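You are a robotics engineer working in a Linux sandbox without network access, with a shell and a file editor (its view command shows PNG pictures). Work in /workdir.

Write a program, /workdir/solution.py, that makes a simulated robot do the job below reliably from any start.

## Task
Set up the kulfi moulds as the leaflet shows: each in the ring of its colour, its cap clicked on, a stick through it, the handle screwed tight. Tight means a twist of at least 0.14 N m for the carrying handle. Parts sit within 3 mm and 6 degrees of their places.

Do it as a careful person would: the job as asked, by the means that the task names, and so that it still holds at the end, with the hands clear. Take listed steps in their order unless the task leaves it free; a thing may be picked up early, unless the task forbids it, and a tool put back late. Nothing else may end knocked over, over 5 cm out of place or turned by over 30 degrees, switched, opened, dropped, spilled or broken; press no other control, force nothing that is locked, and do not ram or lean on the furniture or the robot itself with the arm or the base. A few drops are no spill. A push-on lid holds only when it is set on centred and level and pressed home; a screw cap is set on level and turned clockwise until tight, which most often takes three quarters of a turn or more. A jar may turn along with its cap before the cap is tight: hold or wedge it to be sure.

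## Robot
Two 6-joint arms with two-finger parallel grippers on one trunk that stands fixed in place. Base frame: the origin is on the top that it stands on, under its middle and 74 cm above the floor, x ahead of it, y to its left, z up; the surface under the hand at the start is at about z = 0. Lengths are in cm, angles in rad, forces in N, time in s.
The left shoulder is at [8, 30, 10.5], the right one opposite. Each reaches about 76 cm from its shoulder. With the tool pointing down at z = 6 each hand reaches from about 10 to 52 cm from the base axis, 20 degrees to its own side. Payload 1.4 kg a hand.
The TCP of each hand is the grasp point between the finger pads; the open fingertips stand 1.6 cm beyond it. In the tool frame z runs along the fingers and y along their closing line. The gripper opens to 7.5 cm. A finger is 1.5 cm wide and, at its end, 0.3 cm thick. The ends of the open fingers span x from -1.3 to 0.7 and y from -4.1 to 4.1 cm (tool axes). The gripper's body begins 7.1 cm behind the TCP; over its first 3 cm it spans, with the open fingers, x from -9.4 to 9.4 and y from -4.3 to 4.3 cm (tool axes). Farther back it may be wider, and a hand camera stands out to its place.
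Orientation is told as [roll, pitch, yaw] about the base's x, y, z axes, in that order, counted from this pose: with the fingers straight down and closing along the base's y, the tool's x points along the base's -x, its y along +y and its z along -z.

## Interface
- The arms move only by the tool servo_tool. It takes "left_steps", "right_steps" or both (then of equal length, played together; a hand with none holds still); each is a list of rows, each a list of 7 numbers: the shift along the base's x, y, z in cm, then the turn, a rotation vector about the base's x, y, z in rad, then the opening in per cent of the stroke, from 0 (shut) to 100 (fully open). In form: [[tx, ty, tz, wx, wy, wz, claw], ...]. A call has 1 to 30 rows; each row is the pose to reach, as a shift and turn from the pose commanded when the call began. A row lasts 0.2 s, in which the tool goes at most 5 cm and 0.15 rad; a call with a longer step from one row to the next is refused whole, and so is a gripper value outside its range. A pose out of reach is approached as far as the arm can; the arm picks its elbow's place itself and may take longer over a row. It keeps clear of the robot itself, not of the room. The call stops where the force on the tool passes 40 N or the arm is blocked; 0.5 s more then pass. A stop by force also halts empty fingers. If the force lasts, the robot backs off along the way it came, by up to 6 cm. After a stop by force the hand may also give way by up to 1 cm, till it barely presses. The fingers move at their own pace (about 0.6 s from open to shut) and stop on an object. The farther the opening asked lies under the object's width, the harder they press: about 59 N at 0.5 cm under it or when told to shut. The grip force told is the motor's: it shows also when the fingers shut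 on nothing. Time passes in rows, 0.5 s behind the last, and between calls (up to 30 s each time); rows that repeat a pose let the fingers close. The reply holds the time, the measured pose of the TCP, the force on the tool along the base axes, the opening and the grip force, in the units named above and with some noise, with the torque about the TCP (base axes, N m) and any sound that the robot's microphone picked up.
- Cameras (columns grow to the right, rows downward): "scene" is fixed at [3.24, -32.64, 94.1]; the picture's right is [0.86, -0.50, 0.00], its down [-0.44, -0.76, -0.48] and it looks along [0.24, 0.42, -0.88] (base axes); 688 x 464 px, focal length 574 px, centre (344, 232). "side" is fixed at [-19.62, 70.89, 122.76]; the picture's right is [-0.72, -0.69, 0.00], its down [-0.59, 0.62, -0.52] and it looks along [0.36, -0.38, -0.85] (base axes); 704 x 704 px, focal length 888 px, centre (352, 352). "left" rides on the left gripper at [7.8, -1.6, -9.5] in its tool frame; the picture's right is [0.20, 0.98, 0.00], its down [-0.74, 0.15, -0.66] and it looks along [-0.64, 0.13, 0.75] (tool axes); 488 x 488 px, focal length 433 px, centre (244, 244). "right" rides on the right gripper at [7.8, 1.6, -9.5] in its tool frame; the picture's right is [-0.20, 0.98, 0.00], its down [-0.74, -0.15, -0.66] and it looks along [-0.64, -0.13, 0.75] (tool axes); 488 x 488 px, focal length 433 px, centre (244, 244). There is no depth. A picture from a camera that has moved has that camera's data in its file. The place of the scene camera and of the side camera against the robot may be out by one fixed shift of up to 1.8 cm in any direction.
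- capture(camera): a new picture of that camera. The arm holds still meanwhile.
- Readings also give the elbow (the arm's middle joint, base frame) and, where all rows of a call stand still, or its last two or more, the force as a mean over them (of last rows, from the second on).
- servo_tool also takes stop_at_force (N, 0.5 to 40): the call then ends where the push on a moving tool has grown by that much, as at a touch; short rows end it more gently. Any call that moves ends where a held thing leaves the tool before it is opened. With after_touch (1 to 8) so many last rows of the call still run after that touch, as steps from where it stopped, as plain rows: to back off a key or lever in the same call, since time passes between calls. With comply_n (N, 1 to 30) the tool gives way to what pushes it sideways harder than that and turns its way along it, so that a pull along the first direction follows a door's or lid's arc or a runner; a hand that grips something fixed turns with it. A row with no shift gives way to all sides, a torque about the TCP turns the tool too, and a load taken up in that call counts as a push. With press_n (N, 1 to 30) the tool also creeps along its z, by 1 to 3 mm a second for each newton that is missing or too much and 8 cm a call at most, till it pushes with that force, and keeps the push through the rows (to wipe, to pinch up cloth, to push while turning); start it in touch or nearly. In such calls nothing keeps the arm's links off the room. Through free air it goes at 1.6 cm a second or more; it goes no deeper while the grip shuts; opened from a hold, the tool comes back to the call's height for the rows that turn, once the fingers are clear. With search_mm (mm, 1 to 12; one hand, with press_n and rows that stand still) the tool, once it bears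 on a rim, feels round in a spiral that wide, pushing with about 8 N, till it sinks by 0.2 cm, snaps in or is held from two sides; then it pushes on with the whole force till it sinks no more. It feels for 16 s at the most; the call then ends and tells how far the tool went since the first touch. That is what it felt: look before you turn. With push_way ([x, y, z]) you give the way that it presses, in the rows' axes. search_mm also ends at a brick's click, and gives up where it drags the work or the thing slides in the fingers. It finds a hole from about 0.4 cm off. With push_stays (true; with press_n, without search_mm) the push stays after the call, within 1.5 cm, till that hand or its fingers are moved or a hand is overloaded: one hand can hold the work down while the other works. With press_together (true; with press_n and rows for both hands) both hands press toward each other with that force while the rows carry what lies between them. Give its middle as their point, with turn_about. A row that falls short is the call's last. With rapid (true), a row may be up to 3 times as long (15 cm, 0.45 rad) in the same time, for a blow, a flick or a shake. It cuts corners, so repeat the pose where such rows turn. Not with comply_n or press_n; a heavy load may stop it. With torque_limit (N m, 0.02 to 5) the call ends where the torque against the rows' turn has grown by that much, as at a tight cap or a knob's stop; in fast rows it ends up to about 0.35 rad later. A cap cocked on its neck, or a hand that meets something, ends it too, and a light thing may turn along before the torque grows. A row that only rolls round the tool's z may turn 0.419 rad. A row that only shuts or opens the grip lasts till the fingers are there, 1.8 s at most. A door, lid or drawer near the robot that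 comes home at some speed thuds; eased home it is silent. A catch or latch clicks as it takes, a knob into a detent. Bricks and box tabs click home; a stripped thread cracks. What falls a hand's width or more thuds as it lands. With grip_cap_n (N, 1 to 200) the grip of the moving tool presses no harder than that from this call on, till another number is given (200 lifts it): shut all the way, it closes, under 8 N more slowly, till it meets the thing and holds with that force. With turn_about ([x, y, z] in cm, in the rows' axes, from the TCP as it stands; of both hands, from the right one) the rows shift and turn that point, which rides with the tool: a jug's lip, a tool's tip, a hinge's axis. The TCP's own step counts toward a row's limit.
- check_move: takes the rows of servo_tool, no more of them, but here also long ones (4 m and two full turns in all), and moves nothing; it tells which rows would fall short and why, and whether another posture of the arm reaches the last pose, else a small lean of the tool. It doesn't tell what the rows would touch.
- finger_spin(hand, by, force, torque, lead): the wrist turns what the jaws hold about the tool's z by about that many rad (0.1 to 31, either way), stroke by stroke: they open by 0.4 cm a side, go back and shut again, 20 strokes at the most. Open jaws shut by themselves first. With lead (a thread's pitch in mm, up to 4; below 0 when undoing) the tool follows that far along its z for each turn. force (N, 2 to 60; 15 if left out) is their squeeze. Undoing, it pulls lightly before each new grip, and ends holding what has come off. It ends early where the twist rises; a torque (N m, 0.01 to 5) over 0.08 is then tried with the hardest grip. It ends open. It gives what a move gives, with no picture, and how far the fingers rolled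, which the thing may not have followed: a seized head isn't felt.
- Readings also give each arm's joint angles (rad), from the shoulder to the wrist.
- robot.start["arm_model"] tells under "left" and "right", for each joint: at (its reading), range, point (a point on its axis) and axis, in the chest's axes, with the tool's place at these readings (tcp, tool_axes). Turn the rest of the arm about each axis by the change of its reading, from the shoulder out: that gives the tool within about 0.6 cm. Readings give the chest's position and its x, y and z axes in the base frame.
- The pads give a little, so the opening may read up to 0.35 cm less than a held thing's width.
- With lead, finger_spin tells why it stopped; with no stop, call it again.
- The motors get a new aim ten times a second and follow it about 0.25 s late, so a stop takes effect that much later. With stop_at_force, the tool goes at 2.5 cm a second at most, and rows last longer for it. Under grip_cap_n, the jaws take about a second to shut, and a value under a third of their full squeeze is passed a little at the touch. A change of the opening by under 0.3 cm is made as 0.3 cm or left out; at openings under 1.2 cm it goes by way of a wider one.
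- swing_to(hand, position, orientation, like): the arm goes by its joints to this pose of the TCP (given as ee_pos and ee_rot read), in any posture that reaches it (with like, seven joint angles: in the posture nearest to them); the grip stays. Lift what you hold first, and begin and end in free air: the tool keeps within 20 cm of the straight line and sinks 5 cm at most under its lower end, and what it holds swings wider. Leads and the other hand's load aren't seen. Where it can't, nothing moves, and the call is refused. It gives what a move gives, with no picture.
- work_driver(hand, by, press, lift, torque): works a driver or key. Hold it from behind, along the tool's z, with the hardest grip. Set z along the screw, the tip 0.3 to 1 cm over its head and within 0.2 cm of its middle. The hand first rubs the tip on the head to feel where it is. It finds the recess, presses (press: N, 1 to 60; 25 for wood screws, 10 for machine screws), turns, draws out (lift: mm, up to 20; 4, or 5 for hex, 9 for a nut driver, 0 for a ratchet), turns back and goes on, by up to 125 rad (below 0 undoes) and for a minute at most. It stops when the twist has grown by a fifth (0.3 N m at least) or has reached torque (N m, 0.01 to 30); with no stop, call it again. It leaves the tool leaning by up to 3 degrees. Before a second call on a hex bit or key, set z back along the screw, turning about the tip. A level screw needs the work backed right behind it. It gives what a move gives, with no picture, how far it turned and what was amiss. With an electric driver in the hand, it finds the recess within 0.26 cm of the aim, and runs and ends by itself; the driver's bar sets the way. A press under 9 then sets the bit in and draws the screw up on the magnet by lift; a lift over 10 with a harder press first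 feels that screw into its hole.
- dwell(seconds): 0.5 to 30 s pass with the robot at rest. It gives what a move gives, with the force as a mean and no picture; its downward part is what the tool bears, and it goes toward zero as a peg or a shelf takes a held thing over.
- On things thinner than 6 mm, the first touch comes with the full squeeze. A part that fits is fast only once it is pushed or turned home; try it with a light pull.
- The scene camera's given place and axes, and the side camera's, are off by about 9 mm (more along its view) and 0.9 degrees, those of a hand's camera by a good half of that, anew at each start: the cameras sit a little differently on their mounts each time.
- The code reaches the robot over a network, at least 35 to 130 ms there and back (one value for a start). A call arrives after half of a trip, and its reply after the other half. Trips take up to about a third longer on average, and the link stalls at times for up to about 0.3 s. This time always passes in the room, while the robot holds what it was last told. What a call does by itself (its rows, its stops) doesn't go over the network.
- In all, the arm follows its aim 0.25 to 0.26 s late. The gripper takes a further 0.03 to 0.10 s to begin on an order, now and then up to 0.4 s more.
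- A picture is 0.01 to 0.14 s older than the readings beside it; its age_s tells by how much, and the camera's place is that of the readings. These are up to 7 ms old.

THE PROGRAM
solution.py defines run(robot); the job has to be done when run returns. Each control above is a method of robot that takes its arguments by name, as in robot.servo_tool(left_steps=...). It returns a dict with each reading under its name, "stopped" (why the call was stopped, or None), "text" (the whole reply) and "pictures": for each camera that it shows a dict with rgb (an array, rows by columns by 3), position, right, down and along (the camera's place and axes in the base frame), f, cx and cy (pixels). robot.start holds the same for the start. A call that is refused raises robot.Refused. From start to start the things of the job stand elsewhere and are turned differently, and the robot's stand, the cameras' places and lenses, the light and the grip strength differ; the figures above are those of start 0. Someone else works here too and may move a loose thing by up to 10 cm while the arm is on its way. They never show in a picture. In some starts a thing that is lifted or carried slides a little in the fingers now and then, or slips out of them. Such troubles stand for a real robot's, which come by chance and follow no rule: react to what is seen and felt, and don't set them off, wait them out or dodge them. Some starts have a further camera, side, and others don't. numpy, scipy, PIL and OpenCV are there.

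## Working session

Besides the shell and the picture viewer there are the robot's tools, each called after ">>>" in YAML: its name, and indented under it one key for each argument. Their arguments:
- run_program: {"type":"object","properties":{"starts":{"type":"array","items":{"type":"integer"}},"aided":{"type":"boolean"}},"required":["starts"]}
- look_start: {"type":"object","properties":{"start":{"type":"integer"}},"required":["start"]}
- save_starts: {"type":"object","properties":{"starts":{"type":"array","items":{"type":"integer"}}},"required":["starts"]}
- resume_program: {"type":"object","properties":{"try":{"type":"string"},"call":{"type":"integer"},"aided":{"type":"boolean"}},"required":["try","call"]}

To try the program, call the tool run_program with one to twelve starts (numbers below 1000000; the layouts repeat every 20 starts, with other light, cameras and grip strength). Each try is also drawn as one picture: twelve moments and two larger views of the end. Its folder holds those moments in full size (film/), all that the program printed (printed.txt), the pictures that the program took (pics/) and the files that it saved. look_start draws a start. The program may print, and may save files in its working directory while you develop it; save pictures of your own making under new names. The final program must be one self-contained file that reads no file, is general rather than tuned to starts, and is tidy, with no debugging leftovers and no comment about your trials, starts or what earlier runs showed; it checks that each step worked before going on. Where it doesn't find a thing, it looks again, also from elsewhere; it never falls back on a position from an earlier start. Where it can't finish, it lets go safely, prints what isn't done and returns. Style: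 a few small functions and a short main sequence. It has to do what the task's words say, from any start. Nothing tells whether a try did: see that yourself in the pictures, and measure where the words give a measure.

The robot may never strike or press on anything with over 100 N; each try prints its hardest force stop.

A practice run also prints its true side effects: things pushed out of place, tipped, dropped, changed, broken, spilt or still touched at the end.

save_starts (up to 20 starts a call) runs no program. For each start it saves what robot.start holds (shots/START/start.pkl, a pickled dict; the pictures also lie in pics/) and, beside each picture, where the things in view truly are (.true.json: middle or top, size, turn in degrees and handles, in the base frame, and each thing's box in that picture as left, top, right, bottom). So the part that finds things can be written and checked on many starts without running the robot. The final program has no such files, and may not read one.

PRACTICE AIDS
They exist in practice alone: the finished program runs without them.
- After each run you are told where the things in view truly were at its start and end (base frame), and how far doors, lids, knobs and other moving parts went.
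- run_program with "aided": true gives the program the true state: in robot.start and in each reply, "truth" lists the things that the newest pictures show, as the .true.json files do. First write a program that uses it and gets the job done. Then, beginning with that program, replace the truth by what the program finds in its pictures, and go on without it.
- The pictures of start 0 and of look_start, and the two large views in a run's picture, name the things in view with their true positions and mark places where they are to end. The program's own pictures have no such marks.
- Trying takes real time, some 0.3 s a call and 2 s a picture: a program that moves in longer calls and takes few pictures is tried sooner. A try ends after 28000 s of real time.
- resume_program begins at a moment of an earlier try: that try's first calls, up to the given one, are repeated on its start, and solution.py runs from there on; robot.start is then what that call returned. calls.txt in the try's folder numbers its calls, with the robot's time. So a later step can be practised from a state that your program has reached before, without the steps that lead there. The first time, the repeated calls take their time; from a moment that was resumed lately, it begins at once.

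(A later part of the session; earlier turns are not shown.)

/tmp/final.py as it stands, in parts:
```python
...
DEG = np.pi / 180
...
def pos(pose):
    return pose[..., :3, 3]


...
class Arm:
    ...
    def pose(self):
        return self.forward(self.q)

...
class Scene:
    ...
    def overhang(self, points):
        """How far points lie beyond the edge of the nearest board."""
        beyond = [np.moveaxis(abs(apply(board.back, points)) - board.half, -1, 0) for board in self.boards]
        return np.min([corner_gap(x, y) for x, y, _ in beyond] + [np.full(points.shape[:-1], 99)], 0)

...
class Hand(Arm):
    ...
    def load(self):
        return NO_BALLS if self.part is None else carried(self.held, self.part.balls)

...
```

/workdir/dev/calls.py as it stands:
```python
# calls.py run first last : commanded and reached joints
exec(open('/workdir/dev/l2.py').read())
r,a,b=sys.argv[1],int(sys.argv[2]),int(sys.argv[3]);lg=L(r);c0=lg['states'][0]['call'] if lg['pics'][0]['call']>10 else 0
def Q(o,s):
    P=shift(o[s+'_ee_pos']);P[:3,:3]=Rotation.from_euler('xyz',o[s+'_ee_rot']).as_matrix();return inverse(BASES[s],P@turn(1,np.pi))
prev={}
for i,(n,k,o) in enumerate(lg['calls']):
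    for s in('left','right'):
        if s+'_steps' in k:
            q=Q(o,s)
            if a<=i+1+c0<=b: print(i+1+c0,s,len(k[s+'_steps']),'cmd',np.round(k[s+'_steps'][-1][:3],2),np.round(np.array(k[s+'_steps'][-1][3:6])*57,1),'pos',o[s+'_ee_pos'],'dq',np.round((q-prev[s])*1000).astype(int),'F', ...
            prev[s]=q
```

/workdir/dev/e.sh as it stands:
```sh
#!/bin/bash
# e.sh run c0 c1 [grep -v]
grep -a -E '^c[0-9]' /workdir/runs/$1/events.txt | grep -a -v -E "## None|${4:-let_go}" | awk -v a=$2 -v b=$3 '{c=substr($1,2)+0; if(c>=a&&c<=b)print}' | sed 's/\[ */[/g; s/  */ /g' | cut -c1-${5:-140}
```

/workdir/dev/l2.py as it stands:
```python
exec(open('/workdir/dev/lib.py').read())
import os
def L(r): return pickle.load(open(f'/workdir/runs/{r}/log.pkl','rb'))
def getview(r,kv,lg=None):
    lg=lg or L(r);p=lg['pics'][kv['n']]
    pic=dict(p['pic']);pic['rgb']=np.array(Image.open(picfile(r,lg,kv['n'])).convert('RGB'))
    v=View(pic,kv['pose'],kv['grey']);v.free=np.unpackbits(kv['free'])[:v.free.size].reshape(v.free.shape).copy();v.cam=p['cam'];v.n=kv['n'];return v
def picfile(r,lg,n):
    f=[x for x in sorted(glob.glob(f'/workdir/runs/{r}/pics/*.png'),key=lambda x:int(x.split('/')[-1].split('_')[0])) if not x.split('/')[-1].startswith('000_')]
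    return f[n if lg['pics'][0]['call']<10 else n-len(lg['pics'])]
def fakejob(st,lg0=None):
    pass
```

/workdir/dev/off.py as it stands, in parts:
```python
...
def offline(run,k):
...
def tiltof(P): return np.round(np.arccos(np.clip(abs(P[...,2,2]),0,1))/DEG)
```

View /workdir/v/m.png

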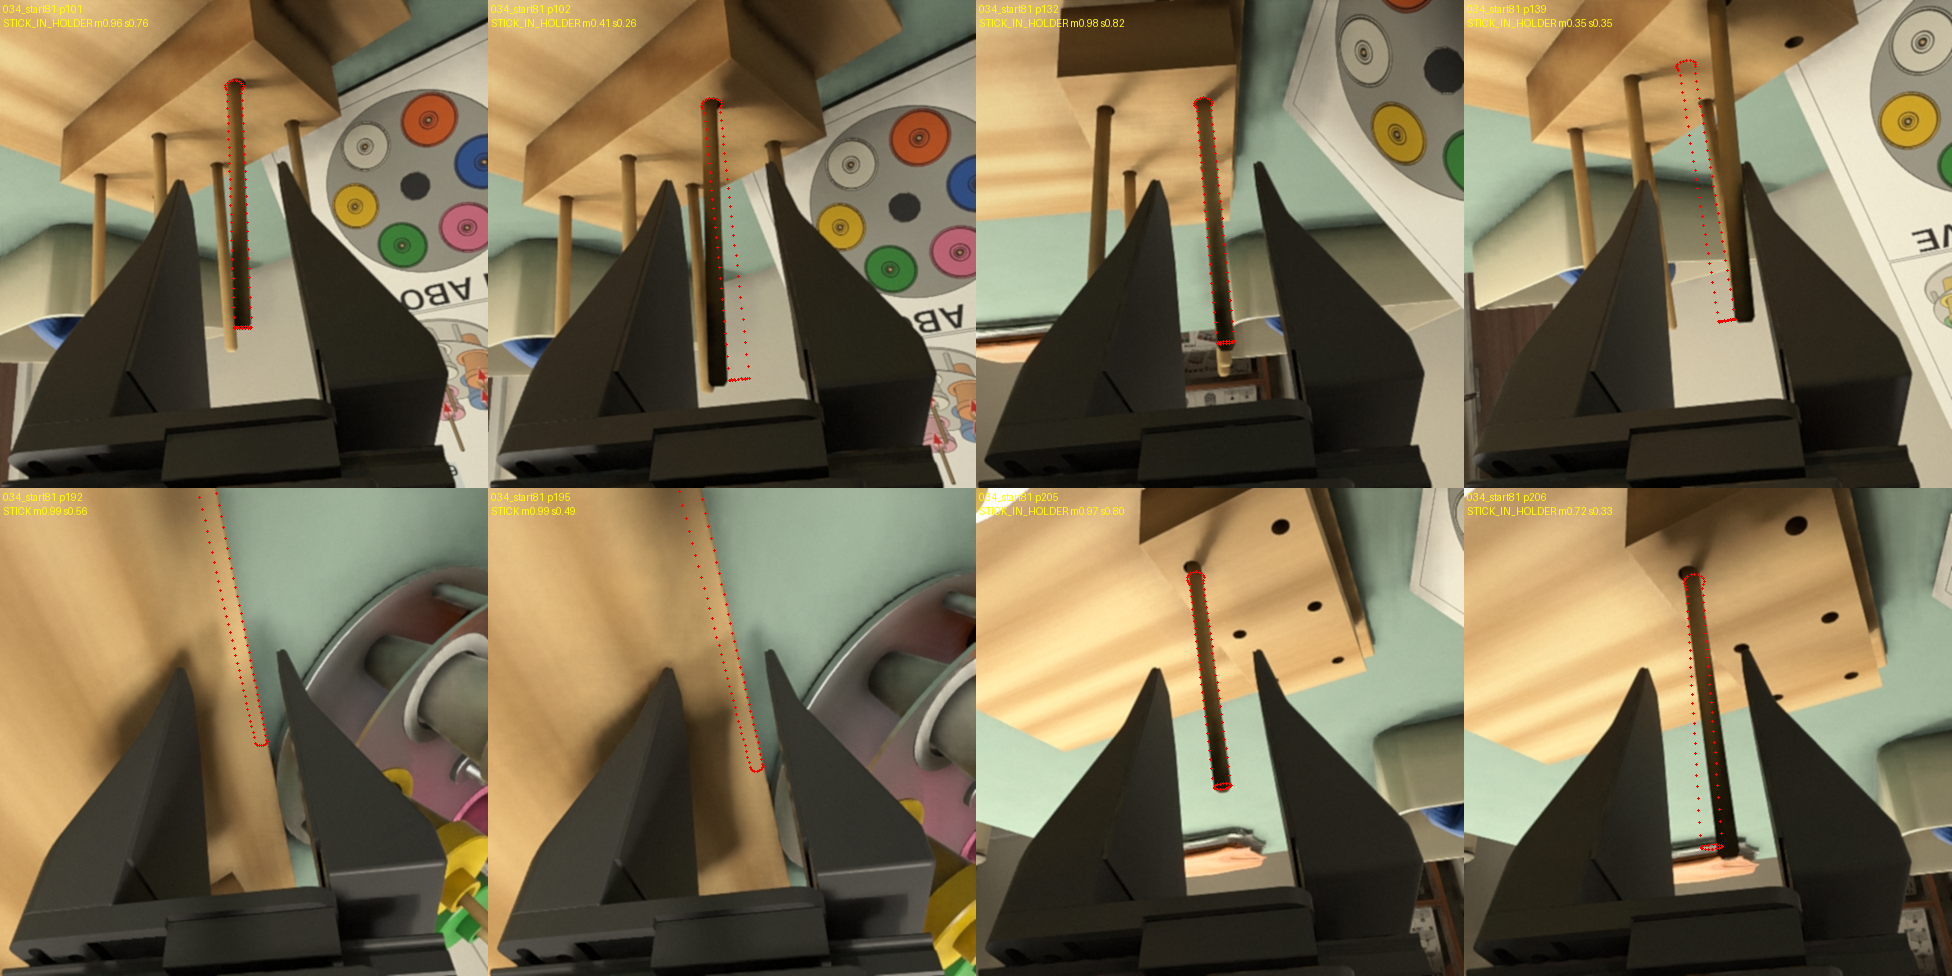

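```bash
cd /workdir; for r in 93 98; do echo == $r; grep -a -E 'orange|FAILED' runs/034_start$r/events.txt | grep -a -v -E '## None|mould|MOULD' | sed 's/\[ */[/g; s/  */ /g' | cut -c1-120 | uniq | head -48; done; echo; dev/e.sh 034_start80 455 540 'let_go|fit \?' | uniq
```

```text
== 93
c71 p28 t181 search orange cap 25 0.56 
c81 p32 t218 search orange cap 29 0.55 
c184 p46 t369 FAILED the left arm was stopped: stopped in row 7 (left hand): the held thing left the tool; the commanded
c337 p78 t634 fit Mould.top orange f0.99 s0.71 n285 [-0.06 -0.46 -0.2 ] [-3.2 0.1 0. ]
c352 p81 t667 MOVE 10 call 352 orange cap left 2.7 False 0.6
c355 p82 t676 fit CAP orange f0.93 s0.44 n126 [-0.28 0.24 0.2 ] [-0.2 -0.7 -0.1]
c355 p82 t676 search orange cap 1 0.35 
c355 p82 t676 fit CAP orange f0.93 s0.44 n126 [-0.27 0.24 0.2 ] [-0.1 -0.9 -0.1]
c355 p82 t676 FAILED the orange cap isn't where it was
c380 p92 t734 search orange cap 10 0.6 
c443 p100 t838 MOVE 13 call 443 orange cap left 4.1 False 0.5
c446 p101 t846 fit CAP orange f0.99 s0.32 n124 [0.31 0.67 0.21] [-0.6 0. -0.1]
c446 p101 t846 search orange cap 1 0.23 
c446 p101 t846 fit CAP orange f0.99 s0.32 n124 [0.31 0.67 0.21] [-0.7 -0.1 0. ]
c446 p101 t846 FAILED the orange cap isn't where it was
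c469 p110 t907 search orange cap 9 0.64 
c558 p123 t1028 FAILED the left arm was stopped: out of reach
c561 p123 t1031 FAILED the left arm was stopped: out of reach
c561 p123 t1031 MOVE 16 call 561 orange cap left 4.8 False 0.4
c561 p123 t1031 FAILED no clear way for the arm
c561 p123 t1031 MOVE 17 call 561 orange cap left 5.2 False 0.4
c561 p123 t1031 FAILED no clear way for the arm
c561 p123 t1031 MOVE 18 call 561 orange cap left 5.9 False 0.3
c561 p123 t1031 FAILED no clear way for the arm
c561 p123 t1031 MOVE 20 call 561 orange cap left 7.3 False 0.3
c561 p123 t1031 FAILED no clear way for the arm
c561 p123 t1031 MOVE 21 call 561 orange cap left 7.7 False 0.4
c561 p123 t1031 FAILED no clear way for the arm
c561 p123 t1031 MOVE 22 call 561 orange cap left 8.4 False 0.3
c561 p123 t1031 FAILED no clear way for the arm
c561 p123 t1031 FAILED not every cap could be put in its place
c561 p123 t1031 FAILED no clear way for the arm
== 98
c69 p27 t171 search orange cap 25 0.49 
c84 p33 t222 search orange cap 31 0.49 
c88 p35 t230 search orange cap 33 0.51 
c308 p70 t574 fit Mould.top orange f0.99 s0.76 n295 [-0.01 -0.16 -0.13] [-1. 0.1 0. ]
c324 p73 t611 MOVE 9 call 324 orange cap left 2.7 False 0.6
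c327 p74 t623 fit CAP orange f0.93 s0.44 n125 [-0.08 0.38 0.19] [-0.3 -1.5 -0.1]
c327 p74 t623 search orange cap 1 0.3 
c327 p74 t623 fit CAP orange f0.93 s0.44 n125 [-0.09 0.39 0.2 ] [0. -1.4 0.5]
c327 p74 t623 FAILED the orange cap isn't where it was
c353 p84 t690 search orange cap 10 0.49 
c357 p86 t696 search orange cap 12 0.51 
c440 p99 t823 MOVE 13 call 440 orange cap left 3.5 False 0.3
c442 p100 t830 fit CAP orange f0.93 s0.36 n124 [0.1 0.6 0.27] [-1.2 0.3 -0.1]
c442 p100 t830 search orange cap 1 0.28 
c442 p100 t830 fit CAP orange f0.93 s0.36 n124 [0.1 0.6 0.28] [-1.1 0.1 0.1]
c442 p100 t830 FAILED the orange cap isn't where it was
c468 p110 t894 search orange cap 10 0.51 
c472 p112 t901 search orange cap 12 0.55 
c525 p120 t988 MOVE 16 call 525 orange cap left 4.7 False 0.1
c527 p121 t993 fit CAP orange f0.99 s0.49 n124 [-0.57 0.13 -0. ] [-1.5 -1.8 -0.6]
c527 p121 t993 .spot orange cap 
c529 p122 t994 fit CAP orange f0.97 s0.83 n123 [0.58 -0.19 -0.07] [-9.3 -13.8 -0. ]
c529 p122 t994 .spot orange cap 
c536 p122 t1004 FAILED the left hand hasn't got the orange cap
c563 p132 t1062 search orange cap 10 0.45 
c567 p134 t1068 search orange cap 12 0.45 
c571 p136 t1072 search orange cap 14 0.47 
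c571 p136 t1072 MOVE 17 call 539 orange cap left 5.2 False 0.2
c576 p137 t1092 fit CAP orange f0.96 s0.54 n124 [0.27 0.26 0.07] [-0. -0.2 0. ]
c576 p137 t1092 .spot orange cap 
c578 p138 t1094 fit CAP orange f0.96 s0.53 n124 [0.08 0.04 -0.05] [-0.3 -0.2 -0. ]
c578 p138 t1094 .spot orange cap 
c584 p138 t1102 .take orange cap left cost 5.2 tilt 1 w 5.02 held [-0.19 0. 1.79]
c587 p139 t1114 fit CAP orange f0.99 s0.48 n107 [0.44 -0.11 -0.08] [1.7 0.6 0. ]
c587 p139 t1114 fit CAP orange f0.99 s0.30 n87 [0.65 0.04 0.25] [-0.4 5.8 -0.4]
c587 p139 t1114 fit CAP orange f0.96 s0.34 n100 [0.8 0.01 -0.31] [0.5 9. 0.3]
c587 p139 t1114 fit CAP orange f0.99 s0.34 n101 [0.5 0.03 -0.28] [0. 1.1 0. ]
c587 p139 t1114 fit CAP orange f0.99 s0.35 n102 [0.24 0.03 -0.37] [-0. -7.5 -0. ]
c587 p139 t1114 fit CAP orange f0.99 s0.47 n107 [0.72 -0.11 -0.02] [1.7 9.6 0. ]
c587 p139 t1114 fit CAP orange f0.99 s0.48 n107 [0.44 -0.11 -0.08] [1.7 0.6 0. ]
c587 p139 t1114 fit CAP orange f0.99 s0.33 n106 [0.03 0.04 -0.26] [0.7 1.9 -0.1]
c587 p139 t1114 fit CAP orange f0.99 s0.31 n109 [-0.75 0.11 0.14] [-0.1 -2. 0. ]
c587 p139 t1114 fit CAP orange f0.99 s0.34 n117 [-1.21 0.2 1.05] [0.5 -12.6 -0.1]
c587 p139 t1114 fit CAP orange f0.99 s0.31 n96 [0.08 0.1 -1.34] [0.1 4.6 -0. ]
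c587 p139 t1114 fit CAP orange f0.99 s0.38 n84 [-0.25 0.02 -0.95] [-0. 5.6 0. ]
c587 p139 t1114 fit Mould.top orange f0.89 s0.85 n41 [0.05 0.06 -0. ] [0.3 -0.4 0. ]
c593 p140 t1122 fit CAP orange f0.99 s0.47 n107 [-0.02 0.02 0.01] [0. -0. 0.]
c593 p140 t1122 fit CAP orange f0.99 s0.31 n105 [1.07 -0.06 0.42] [0.6 -3. 0.6]

c455 p86 t799 press [-0.09 0.07 8.73] [-0.5 0.6 22.5]
c458 p86 t803 MOVE 14 call 458 green cap right 3.4 [14. 10.8 0. ] 1.6
c462 p87 t818 fit CAP green f0.99 s0.89 n126 [0.09 0.44 -0.11] [0.2 -0.1 -0.1]
c462 p87 t818 .spot green cap 
c464 p88 t820 fit CAP green f0.99 s0.87 n126 [0.05 0.02 -0.04] [0.1 -0.3 -0.1]
c464 p88 t820 .spot green cap 
c469 p88 t828 .settle [0.01 0.09 -0.6 0.23 0.12 0.2 ] [0.7 -0.9 9.7]
c470 p88 t833 FAILED the right hand hasn't got the green cap
c496 p98 t885 search green cap 10 0.69 
c496 p98 t885 MOVE 15 call 473 green cap right 4.6 [12. -7.2 0. ] 2.4
c500 p99 t900 fit CAP green f0.93 s0.85 n122 [0.26 0.82 0.06] [-0.7 2.6 1.3]
c500 p99 t900 .spot green cap 
c502 p100 t902 fit CAP green f0.90 s0.81 n118 [0.67 1.26 -0.1 ] [-4.4 2.8 3.1]
c502 p100 t902 .spot green cap 
c504 p101 t907 fit CAP green f0.99 s0.89 n114 [-0.17 -0.3 0.05] [0.4 -1.5 -0.4]
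c504 p101 t907 .spot green cap 
c506 p102 t910 fit CAP green f0.99 s0.85 n102 [0.57 1.25 0.31] [-6.9 1.4 4.1]
c506 p102 t910 .spot green cap 
c508 p103 t912 fit CAP green f0.80 s0.24 n96 [0.1 0.71 0.27] [-2.7 0.2 1.6]
c508 p103 t912 search green cap 1 0.6 
c508 p103 t912 fit CAP green f0.98 s0.84 n69 [-0.11 -0.01 0.12] [-0.1 0.4 0.1]
c508 p103 t912 .spot green cap 
c508 p103 t912 FAILED the green cap has moved
c508 p103 t912 MOVE 16 call 508 green cap right 11.5 [12. -7.2 0. ] 2.2
c510 p104 t916 fit CAP green f0.99 s0.84 n83 [0.05 0.32 0.02] [0.3 0.3 -0.2]
c510 p104 t916 .spot green cap 
c512 p105 t918 fit CAP green f0.98 s0.86 n78 [-0.05 -0.01 -0.27] [-0.1 0.1 0.1]
c512 p105 t918 .spot green cap 
c521 p105 t936 .settle [-1.54 0.81 -5.95 -2.47 7.1 0.77] [2.6 -0.8 10.6]
c522 p105 t938 FAILED something is in the way of taking the green cap
c522 p105 t938 MOVE 17 call 522 green cap right 17.6 [12. -7.2 0. ] 2.5
c524 p106 t941 fit CAP green f0.99 s0.48 n86 [0.58 1.03 -0.09] [-1.3 -3.4 0.6]
c524 p106 t941 search green cap 1 0.67 
c524 p106 t941 fit CAP green f0.99 s0.88 n84 [-0.15 -0.03 0.19] [0.3 0.6 0. ]
c524 p106 t941 .spot green cap 
c526 p107 t945 fit CAP green f0.98 s0.87 n62 [0.05 0.14 0.04] [-0.1 -0.4 -0.1]
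c526 p107 t945 .spot green cap 
c528 p108 t947 fit CAP green f0.98 s0.83 n49 [0.01 0.03 0.04] [0.2 -0.3 -0.1]
c528 p108 t947 .spot green cap 
c537 p108 t957 .settle [-0.07 0.33 -0.65 -5.08 -2.96 0.42] [-1. -2.1 4.9]
c538 p108 t963 FAILED the right hand hasn't got the green cap
```

```bash
cd /workdir; python3 dev/vm.py 1 4 034_start80 87 88 99 102 034_start98 74 122 138 034_start93 101; dev/e.sh 034_start93 530 561 'let_go|fit \?' | uniq | head -30; python3 dev/calls.py 034_start93 545 561 2>&1 | cut -c1-220| tail -20; grep -a -i -A3 -E 'board' runs/034_start98/*.txt | head -20 | cut -c1-300
```

```text
c530 p119 t994 fit CAP white f0.92 s0.88 n126 [-0.17 0.17 0.11] [-0.3 -0.4 0.1]
c530 p119 t994 .spot white cap 
c532 p120 t995 fit CAP white f0.92 s0.83 n126 [0.12 0.13 -0.02] [-0.1 -0.3 0.1]
c532 p120 t995 .spot white cap 
c537 p120 t1001 .settle [0.17 0.1 0.08 -0.12 0.2 0.13] [-0.6 1.1 5.9]
c539 p120 t1005 .take white cap left cost 4.2 tilt 21 w 5.01 held [-0.39 0. 1.56]
c541 p121 t1008 fit CAP white f0.93 s0.82 n103 [-0.07 -0.06 0.11] [0.4 -0.3 -0.2]
c541 p121 t1008 fit Mould.top white f0.82 s0.78 n67 [-0.07 -0.08 0. ] [-0.4 0.6 -0. ]
c541 p121 t1008 .find_seat [-0.72 -0.5 2.13 1.09 0.01 0.02] tilt 21
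c546 p121 t1014 .settle [-0.04 0. -0.15 0.04 0.96 -0.18] [1.7 0.8 1.9]
c547 p122 t1014 fit CAP white f0.94 s0.83 n103 [-0.02 0.02 -0.03] [-0.1 -0. 0. ]
c547 p122 t1014 fit Mould.top white f0.69 s0.76 n64 [-0.24 0.14 0. ] [0.6 1.4 -0. ]
c547 p122 t1014 miss [-0.05 0.14] 1.95 [0.17 -1.06]
c549 p122 t1017 .settle [0.04 0.01 0.11 0.17 0.8 -0.52] [0.4 0.7 0.3]
c550 p123 t1017 fit CAP white f0.95 s0.85 n103 [0.01 -0.03 0.01] [0. 0.1 -0. ]
c550 p123 t1017 fit Mould.top white f0.67 s0.74 n60 [0.01 0.03 -0. ] [0.1 -0.2 -0. ]
c550 p123 t1017 miss [0. 0.02] 1.49 [-0.3 -1.09]
c552 p123 t1020 ready [0.05 -0.05 9.83] [-0.1 0.5 0.6]
c554 p123 t1023 dipped [0.01 -0.06 9.15] [-2.2 2.4 8.1]
c554 p123 t1023 enter [0.01 -0.06 9.15] [-2.2 2.4 8.1]
c555 p123 t1024 press [-0.05 -0.08 8.94] [-0.3 1.5 10. ]
c556 p123 t1026 press [-0.14 -0.13 8.77] [-0.4 0.7 12.4]
c557 p123 t1027 press [-0.25 -0.09 8.67] [-0.4 0.1 16.6]
c558 p123 t1028 FAILED the left arm was stopped: out of reach
c561 p123 t1031 FAILED the left arm was stopped: out of reach
c561 p123 t1031 MOVE 16 call 561 orange cap left 4.8 False 0.4
c561 p123 t1031 FAILED no clear way for the arm
c561 p123 t1031 MOVE 17 call 561 orange cap left 5.2 False 0.4
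c561 p123 t1031 FAILED no clear way for the arm
c561 p123 t1031 MOVE 18 call 561 orange cap left 5.9 False 0.3
545 left 2 cmd [0.22 0.26 0.01] [ 0.9 -0.7  0.5] pos [21.26, 17.31, 13.43] dq [-2  0  0  2  6 -6] F [0.7, -0.2, 1.5] T [-0.04, 0.0, -0.07]
546 left 2 cmd [ 0.47 -0.38  0.23] [-0.7 -1.4 -0.7] pos [21.36, 17.3, 13.52] dq [-3 -2  0 -4  6  3] F [1.7, 0.8, 1.9] T [0.0, 0.03, -0.01]
548 left 3 cmd [ 0.02 -0.1  -0.57] [ 1.2  1.4 -0.2] pos [21.39, 17.26, 13.06] dq [ 1 22  2 -1 -2  1] F [0.2, 1.1, 1.4] T [-0.01, 0.06, 0.01]
549 left 2 cmd [-0.1  -0.41  0.05] [-1.4  0.6  0.5] pos [21.42, 17.11, 13.06] dq [ -1   2   0  -5  -1 -12] F [0.4, 0.7, 0.3] T [0.05, 0.01, -0.05]
551 left 6 cmd [ 0.08 -0.07 -1.16] [ 2.4  2.7 -0. ] pos [21.56, 16.96, 11.92] dq [ 2 61  2 -5 -4  1] F [0.3, 1.0, 1.0] T [0.06, 0.02, -0.04]
552 left 2 cmd [-0.4   0.35 -0.14] [0.8 1.  0. ] pos [21.54, 16.98, 11.86] dq [0 3 0 1 0 0] F [-0.1, 0.5, 0.6] T [-0.06, -0.01, -0.03]
553 left 5 cmd [ 0.02 -0.02 -1.03] [ 2.2  2.5 -0. ] pos [21.55, 16.93, 11.19] dq [ 0 40 -3  3  0 -5] F [-0.8, 1.8, 6.4] T [0.0, -0.02, -0.01]
554 left 3 cmd [-0.    0.   -0.29] [ 0.6  0.7 -0. ] pos [21.57, 16.91, 11.15] dq [-2  8 -4  3  2  0] F [-2.2, 2.4, 8.1] T [-0.04, 0.01, -0.03]
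555 left 4 cmd [-0.83  0.69 -0.83] [ 2.   2.4 -0. ] pos [21.53, 16.88, 10.93] dq [ 4  9  2 -1 -8  2] F [-0.3, 1.5, 10.0] T [-0.05, -0.04, 0.02]
556 left 4 cmd [-0.82  0.7  -0.76] [ 2.   2.3 -0. ] pos [21.45, 16.82, 10.75] dq [-4  8  1  0 -1 -2] F [-0.4, 0.7, 12.4] T [-0.07, -0.09, 0.0]
557 left 4 cmd [-0.82  0.7  -0.68] [ 1.9  2.3 -0. ] pos [21.35, 16.85, 10.64] dq [ 1  3  1  3 -4  1] F [-0.4, 0.1, 16.6] T [-0.12, -0.12, -0.04]
558 left 4 cmd [-0.81  0.7  -0.61] [ 1.9  2.2 -0. ] pos [21.25, 16.93, 10.5] dq [ 0  2  3  2  0 -2] F [-0.6, 0.6, 19.0] T [-0.11, -0.13, 0.01]
559 left 1 cmd [0. 0. 0.] [0. 0. 0.] pos [21.24, 16.94, 10.5] dq [ 0 -1  0  0  0  0] F [-0.2, 1.0, 19.4] T [-0.13, -0.09, -0.04]
560 left 1 cmd [0. 0. 0.] [0. 0. 0.] pos [18.81, 19.08, 7.7] dq [ 1 38 71 57 -2  2] F [0.7, -0.3, 1.1] T [0.08, -0.05, -0.05]
561 left 7 cmd [-2.13  1.9   2.79] [ 6.1  6.9 -0. ] pos [18.8, 19.08, 7.7] dq [ 0  2 -1  1  0  0] F [0.3, 0.7, 1.6] T [0.07, -0.07, -0.01]
runs/034_start98/events.txt:    if NOW[0]-T0[0]>BUDGET[0] or FAILS[0]>BUDGET[1]: raise KeyboardInterrupt('dev budget')
runs/034_start98/events.txt-                                                     ^^^^^^^^^^^^^^^^^^^^^^^^^^^^^^^^^^^^^
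runs/034_start98/events.txt:KeyboardInterrupt: dev budget
runs/034_start98/events.txt-
runs/034_start98/events.txt-During handling of the above exception, another exception occurred:
runs/034_start98/events.txt-
--
runs/034_start98/events.txt:    if NOW[0]-T0[0]>BUDGET[0] or FAILS[0]>BUDGET[1]: raise KeyboardInterrupt('dev budget')
runs/034_start98/events.txt-                                                     ^^^^^^^^^^^^^^^^^^^^^^^^^^^^^^^^^^^^^
runs/034_start98/events.txt:KeyboardInterrupt: dev budget
runs/034_start98/events.txt-
runs/034_start98/events.txt-c1342 p304 t2650 cpu 319 MB 279
--
runs/034_start98/printed.txt:KeyboardInterrupt: dev budget
runs/034_start98/printed.txt-
```

View /workdir/v/m.png

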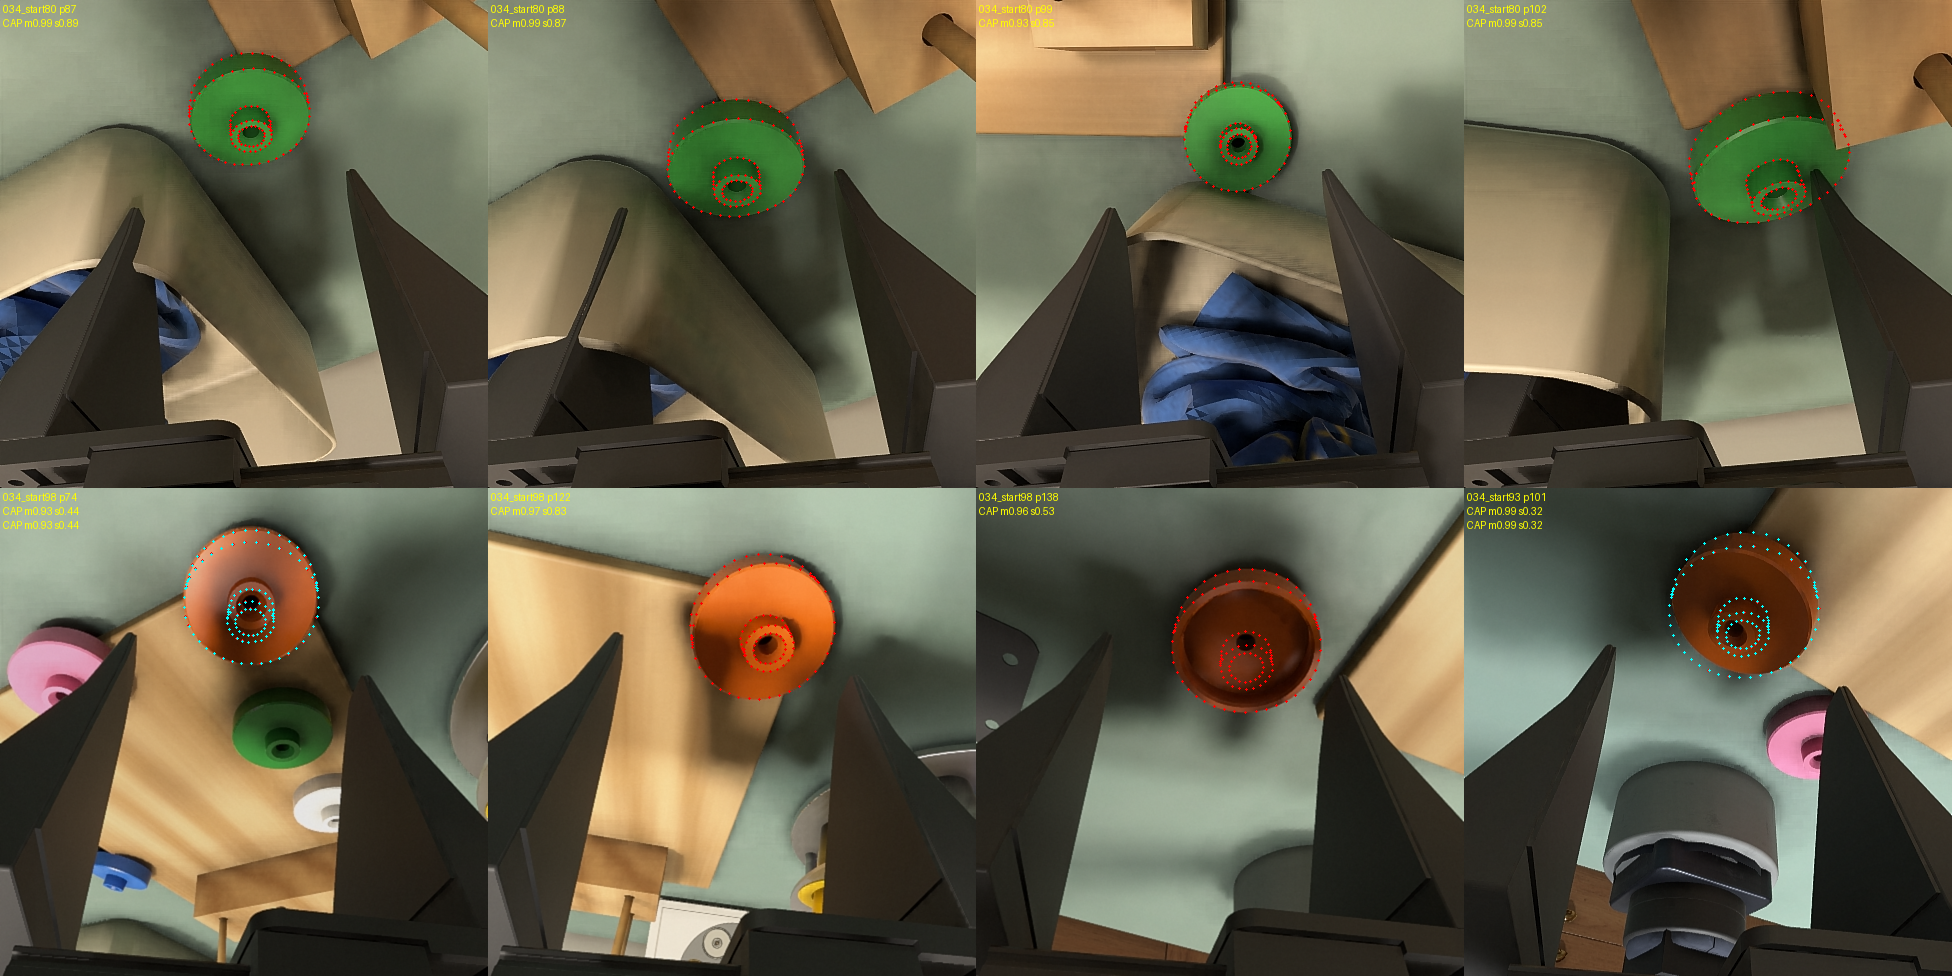

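```bash
cd /workdir; cat > dev/t_a.py <<'E'
exec(open('/workdir/dev/off.py').read())
lg=L('034_start93');print(lg.keys())
for c in lg['calls'][555:562]:
    print({k:(str(v)[:420]) for k,v in c.items() if k in('text','n')} if isinstance(c,dict) else [str(x)[:500] for x in c][-1:])
import json
for r in('034_start80','034_start93','034_start98','034_start81'):
    j=offline(r,0);sc=j.scene;print(r,'stand',pos(sc.stand).round(1))
    for b in sc.boards: print(' board',pos(b.pose).round(1),round(np.arctan2(b.pose[1,0],b.pose[0,0])/DEG,1))
    for b in sc.clutter: print(' clutter',pos(b.pose).round(1),round(np.arctan2(b.pose[1,0],b.pose[0,0])/DEG,1),np.round(b.half,1))
    for c in sc.caps: print(' ',c,c.pose is not None and (pos(c.pose).round(1),tiltof(c.pose),sc.overhang(pos(c.pose)[None]).round(2)))
    f=glob.glob(f'/workdir/shots/{int(r[-2:])%20}/*scene*.true.json')+glob.glob(f'/workdir/shots/{int(r[-2:])%20}/pics/*scene*.true.json')
    if f:
        T=json.load(open(f[0]))
        for t in (T if isinstance(T,list) else T.get('things',T.values())):
            if any(w in str(t.get('name')) for w in('board','basket','cap')): print('   T',{k:v for k,v in t.items() if k!='box'})
E
python3 dev/t_a.py 2>&1 | cut -c1-520; grep -a -h -o -E '[^.;]*out of reach[^|]*' runs/03[24]*/calls.txt | cut -c1-300 | sort | uniq -c | head
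```

```text
dict_keys(['pics', 'calls', 'marks', 'states', 'views'])
['{\'stopped\': None, \'text\': "time_s: 1025.5\\nleft_ee_pos: [21.45, 16.82, 10.75]\\nleft_ee_rot: [0.028, -0.396, -0.731]\\nleft_force: [-0.4, 0.7, 12.4]\\nleft_wrist_torque: [-0.07, -0.09, 0.0]\\nleft_grip_width: 5.01\\nleft_finger_force: 36.1\\nleft_joint angles: [0.728, -0.476, 0.0, 2.262, 0.962, 1.597, -0.003]\\nleft_elbow: [-1.62, 36.69, 34.01]\\nright_ee_pos: [11.52, -63.08, 34.31]\\nright_ee_rot: [-0.005, -0.726, -1.402]\\nright_force: [0.1, 1.4, -1.0]\\nright_wrist_torque: [0.01, -0.04, -0.01]\\nright_gr'
['{\'stopped\': None, \'text\': "time_s: 1026.8\\nleft_ee_pos: [21.35, 16.85, 10.64]\\nleft_ee_rot: [0.024, -0.389, -0.731]\\nleft_force: [-0.4, 0.1, 16.6]\\nleft_wrist_torque: [-0.12, -0.12, -0.04]\\nleft_grip_width: 5.01\\nleft_finger_force: 36.1\\nleft_joint angles: [0.73, -0.475, 0.0, 2.264, 0.963, 1.595, -0.002]\\nleft_elbow: [-1.49, 36.7, 33.98]\\nright_ee_pos: [11.52, -63.08, 34.31]\\nright_ee_rot: [-0.005, -0.726, -1.402]\\nright_force: [-0.4, 0.3, -1.4]\\nright_wrist_torque: [0.03, -0.05, 0.02]\\nright_gr'
['{\'stopped\': None, \'text\': "time_s: 1028.2\\nleft_ee_pos: [21.25, 16.93, 10.5]\\nleft_ee_rot: [0.023, -0.382, -0.729]\\nleft_force: [-0.6, 0.6, 19.0]\\nleft_wrist_torque: [-0.11, -0.13, 0.01]\\nleft_grip_width: 5.01\\nleft_finger_force: 35.9\\nleft_joint angles: [0.726, -0.475, 0.0, 2.267, 0.965, 1.593, -0.002]\\nleft_elbow: [-1.49, 36.7, 33.98]\\nleft hand out of reach, approached as far as the arm can: row 4 (row 4: the arm would meet the robot\'s body; short by 0.5 cm and 0.017 rad)\\nright_ee_pos: [11.5']
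['{\'stopped\': None, \'text\': "time_s: 1029.0\\nleft_ee_pos: [21.24, 16.94, 10.5]\\nleft_ee_rot: [0.023, -0.382, -0.729]\\nleft_force: [-0.2, 1.0, 19.4]\\nleft_mean force: [-1.2, 1.1, 19.8]\\nleft_wrist_torque: [-0.13, -0.09, -0.04]\\nleft_grip_width: 5.01\\nleft_finger_force: 36.3\\nleft_joint angles: [0.726, -0.475, 0.0, 2.267, 0.965, 1.593, -0.002]\\nleft_elbow: [-1.49, 36.7, 33.98]\\nright_ee_pos: [11.52, -63.08, 34.31]\\nright_ee_rot: [-0.005, -0.726, -1.402]\\nright_force: [0.4, 0.6, 0.1]\\nright_mean forc'
['{\'stopped\': None, \'text\': "time_s: 1030.0\\nleft_ee_pos: [18.81, 19.08, 7.7]\\nleft_ee_rot: [0.021, -0.215, -0.73]\\nleft_force: [0.7, -0.3, 1.1]\\nleft_mean force: [-0.3, -0.08, 6.4]\\nleft_wrist_torque: [0.08, -0.05, -0.05]\\nleft_grip_width: 6.42\\nleft_finger_force: 0.1\\nleft_joint angles: [0.728, -0.433, 0.0, 2.339, 1.023, 1.592, -0.002]\\nleft_elbow: [-0.79, 36.02, 34.51]\\nright_ee_pos: [11.51, -63.08, 34.31]\\nright_ee_rot: [-0.005, -0.726, -1.402]\\nright_force: [0.2, 0.2, -0.1]\\nright_mean force:'
['{\'stopped\': None, \'text\': "time_s: 1030.8\\nleft_ee_pos: [18.8, 19.08, 7.7]\\nleft_ee_rot: [0.021, -0.213, -0.73]\\nleft_force: [0.3, 0.7, 1.6]\\nleft_wrist_torque: [0.07, -0.07, -0.01]\\nleft_grip_width: 6.42\\nleft_finger_force: 0.1\\nleft_joint angles: [0.728, -0.433, 0.0, 2.339, 1.023, 1.592, -0.002]\\nleft_elbow: [-0.79, 36.02, 34.51]\\nleft hand out of reach, approached as far as the arm can: row 1 (row 1: the arm would meet the robot\'s body; short by 3.2 cm and 0.14 rad)\\nright_ee_pos: [11.5, -63.']
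034_start80 stand [33.  20.8  0. ]
 board [32.  -3.7 -0. ] -0.4
 board [32.4 45.2 -0. ] 0.4
 clutter [26.5 73.3  0. ] 90.0 [5.  7.5 2.5]
 clutter [26.5 73.3  0. ] 90.0 [ 6.   8.5 11. ]
 clutter [ 55.2 -35.2   0. ] 90.0 [2.  3.2 2.5]
 clutter [ 55.2 -35.2   0. ] 90.0 [ 3.   4.2 11. ]
  pink cap (array([21.6, -3.6,  0.9]), np.float64(0.0), array([-4.07]))
  blue cap (array([35.8, -3.9,  0.9]), np.float64(0.0), array([-10.7]))
  orange cap (array([17.8,  5.2,  0.9]), np.float64(16.0), array([-0.28]))
  white cap (array([ 35.2, -15.1,   0.6]), np.float64(16.0), array([0.41]))
  yellow cap (array([  7.4, -13.6,   0. ]), np.float64(0.0), array([10.07]))
  green cap (array([ 47. , -15.7,   0.9]), np.float64(11.0), array([1.06]))
   T {'name': 'yellow mould cap', 'centre': [7.6, -13.7, 1.0], 'size': [5.1, 5.0, 1.9], 'yaw': 6.0, 'tilt': 0, 'foot_top_z': [0.0, 1.9]}
   T {'name': 'green mould cap', 'centre': [47.5, -15.4, 1.4], 'size': [5.1, 5.0, 1.9], 'yaw': -58.0, 'tilt': 11, 'foot_top_z': [-0.1, 2.9]}
   T {'name': 'pink mould cap', 'centre': [21.7, -3.5, 1.9], 'size': [5.1, 5.0, 1.9], 'yaw': 90.0, 'tilt': 0, 'foot_top_z': [0.9, 2.8]}
034_start93 stand [28.  21.1  0. ]
 board [27.2 -3.4 -0. ] 0.2
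 board [27.2 45.4 -0. ] -0.5
 clutter [22.2 73.3  0. ] 90.0 [5.2 8.2 2.5]
 clutter [22.2 73.3  0. ] 90.0 [ 6.2  9.2 11. ]
 clutter [ 55.  -30.7   0. ] 90.0 [ 6.3 12.5  2.5]
 clutter [ 55.  -30.7   0. ] 90.0 [ 7.3 13.5 11. ]
 clutter [64.8 50.1  0. ] 90.0 [4.  2.8 2.5]
 clutter [64.8 50.1  0. ] 90.0 [ 5.   3.8 11. ]
  pink cap (array([ 9.6, -1.3, -0. ]), np.float64(0.0), array([3.05]))
  blue cap (array([26.9, -5.7,  0.9]), np.float64(0.0), array([-8.79]))
  orange cap (array([14. ,  6.3,  0.9]), np.float64(0.0), array([-1.26]))
  white cap (array([30.2,  5.4,  0.9]), np.float64(0.0), array([-2.13]))
  yellow cap (array([ 13.1, -14.2,   0.6]), np.float64(13.0), array([-0.3]))
  green cap (array([ 30.8, -14. ,   0.9]), np.float64(0.0), array([-0.45]))
   T {'name': 'yellow mould cap', 'centre': [13.0, -14.6, 1.5], 'size': [5.1, 5.0, 1.9], 'yaw': -117.0, 'tilt': 13, 'foot_top_z': [-0.1, 3.1]}
   T {'name': 'green mould cap', 'centre': [30.7, -14.2, 1.9], 'size': [5.1, 5.0, 1.9], 'yaw': 112.0, 'tilt': 0, 'foot_top_z': [0.9, 2.8]}
   T {'name': 'pink mould cap', 'centre': [9.8, -1.3, 1.0], 'size': [5.1, 5.0, 1.9], 'yaw': -94.0, 'tilt': 0, 'foot_top_z': [0.0, 1.9]}
034_start98 stand [27.5 26.   0. ]
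 board [27.3  1.4 -0. ] 0.5
 board [26.8 50.1 -0. ] 2.1
 clutter [21.2 78.3  0. ] 90.0 [5.2 8.2 2.5]
 clutter [21.2 78.3  0. ] 90.0 [ 6.2  9.2 11. ]
 clutter [ 53.2 -25.5   0. ] 90.0 [6.5 8.2 2.5]
 clutter [ 53.2 -25.5   0. ] 90.0 [ 7.5  9.2 11. ]
 clutter [ 66.  -19.2   0. ] 90.0 [3.2 1.5 2.5]
 clutter [ 66.  -19.2   0. ] 90.0 [ 4.2  2.5 11. ]
 clutter [65.8 56.8  0. ] 90.0 [3.8 1.8 2.5]
 clutter [65.8 56.8  0. ] 90.0 [ 4.8  2.8 11. ]
  pink cap (array([13.6,  1.1,  0.9]), np.float64(0.0), array([-0.75]))
  blue cap (array([ 30.6, -10.2,   0.9]), np.float64(15.0), array([0.67]))
  orange cap (array([13.9, 10.2,  0.9]), np.float64(0.0), array([-1.12]))
  white cap (array([28.8,  8.4,  0.9]), np.float64(0.0), array([-4.07]))
  yellow cap (array([ 9. , -8.6,  0. ]), np.float64(0.0), array([3.87]))
  green cap (array([21. ,  8.3,  0.9]), np.float64(0.0), array([-4.09]))
   T {'name': 'yellow mould cap', 'centre': [8.8, -8.3, 1.0], 'size': [5.1, 5.0, 1.9], 'yaw': -108.0, 'tilt': 0, 'foot_top_z': [0.0, 1.9]}
   T {'name': 'green mould cap', 'centre': [21.1, 8.6, 1.9], 'size': [5.1, 5.0, 1.9], 'yaw': 94.0, 'tilt': 0, 'foot_top_z': [0.9, 2.8]}
   T {'name': 'pink mould cap', 'centre': [13.4, 1.4, 1.9], 'size': [5.1, 5.0, 1.9], 'yaw': -33.0, 'tilt': 0, 'foot_top_z': [0.9, 2.8]}
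034_start81 stand [ 32.8 -19.    0. ]
 board [31.9  5.3 -0. ] -0.1
 board [ 32.1 -43.1  -0. ] 0.1
 clutter [26.2 33.   0. ] 90.0 [5.5 8.2 2.5]
 clutter [26.2 33.   0. ] 90.0 [ 6.5  9.2 11. ]
 clutter [ 57.8 -71.8   0. ] 90.0 [5.2 9.8 2.5]
 clutter [ 57.8 -71.8   0. ] 90.0 [ 6.2 10.8 11. ]
  pink cap (array([  3.7, -46.2,  -0. ]), np.float64(0.0), array([13.88]))
  blue cap (array([ 30.6, -43.7,   0.9]), np.float64(0.0), array([-10.44]))
  orange cap (array([ 23. , -36. ,   0.9]), np.float64(0.0), array([-3.86]))
  white cap (array([ 30.4, -35.7,   0.9]), np.float64(0.0), array([-3.55]))
  yellow cap (array([ 19.4, -43.5,   0.9]), np.float64(0.0), array([-1.88]))
  green cap (array([ 40.4, -55.4,   0.9]), np.float64(14.0), array([1.29]))
   T {'name': 'yellow mould cap', 'centre': [19.5, -43.4, 1.9], 'size': [5.1, 5.0, 1.9], 'yaw': -170.0, 'tilt': 0, 'foot_top_z': [0.9, 2.8]}
   T {'name': 'green mould cap', 'centre': [40.4, -55.5, 1.6], 'size': [5.1, 5.0, 1.9], 'yaw': -134.0, 'tilt': 16, 'foot_top_z': [-0.3, 3.5]}
   T {'name': 'pink mould cap', 'centre': [3.5, -46.0, 1.0], 'size': [5.1, 5.0, 1.9], 'yaw': -136.0, 'tilt': 0, 'foot_top_z': [0.0, 1.9]}
```

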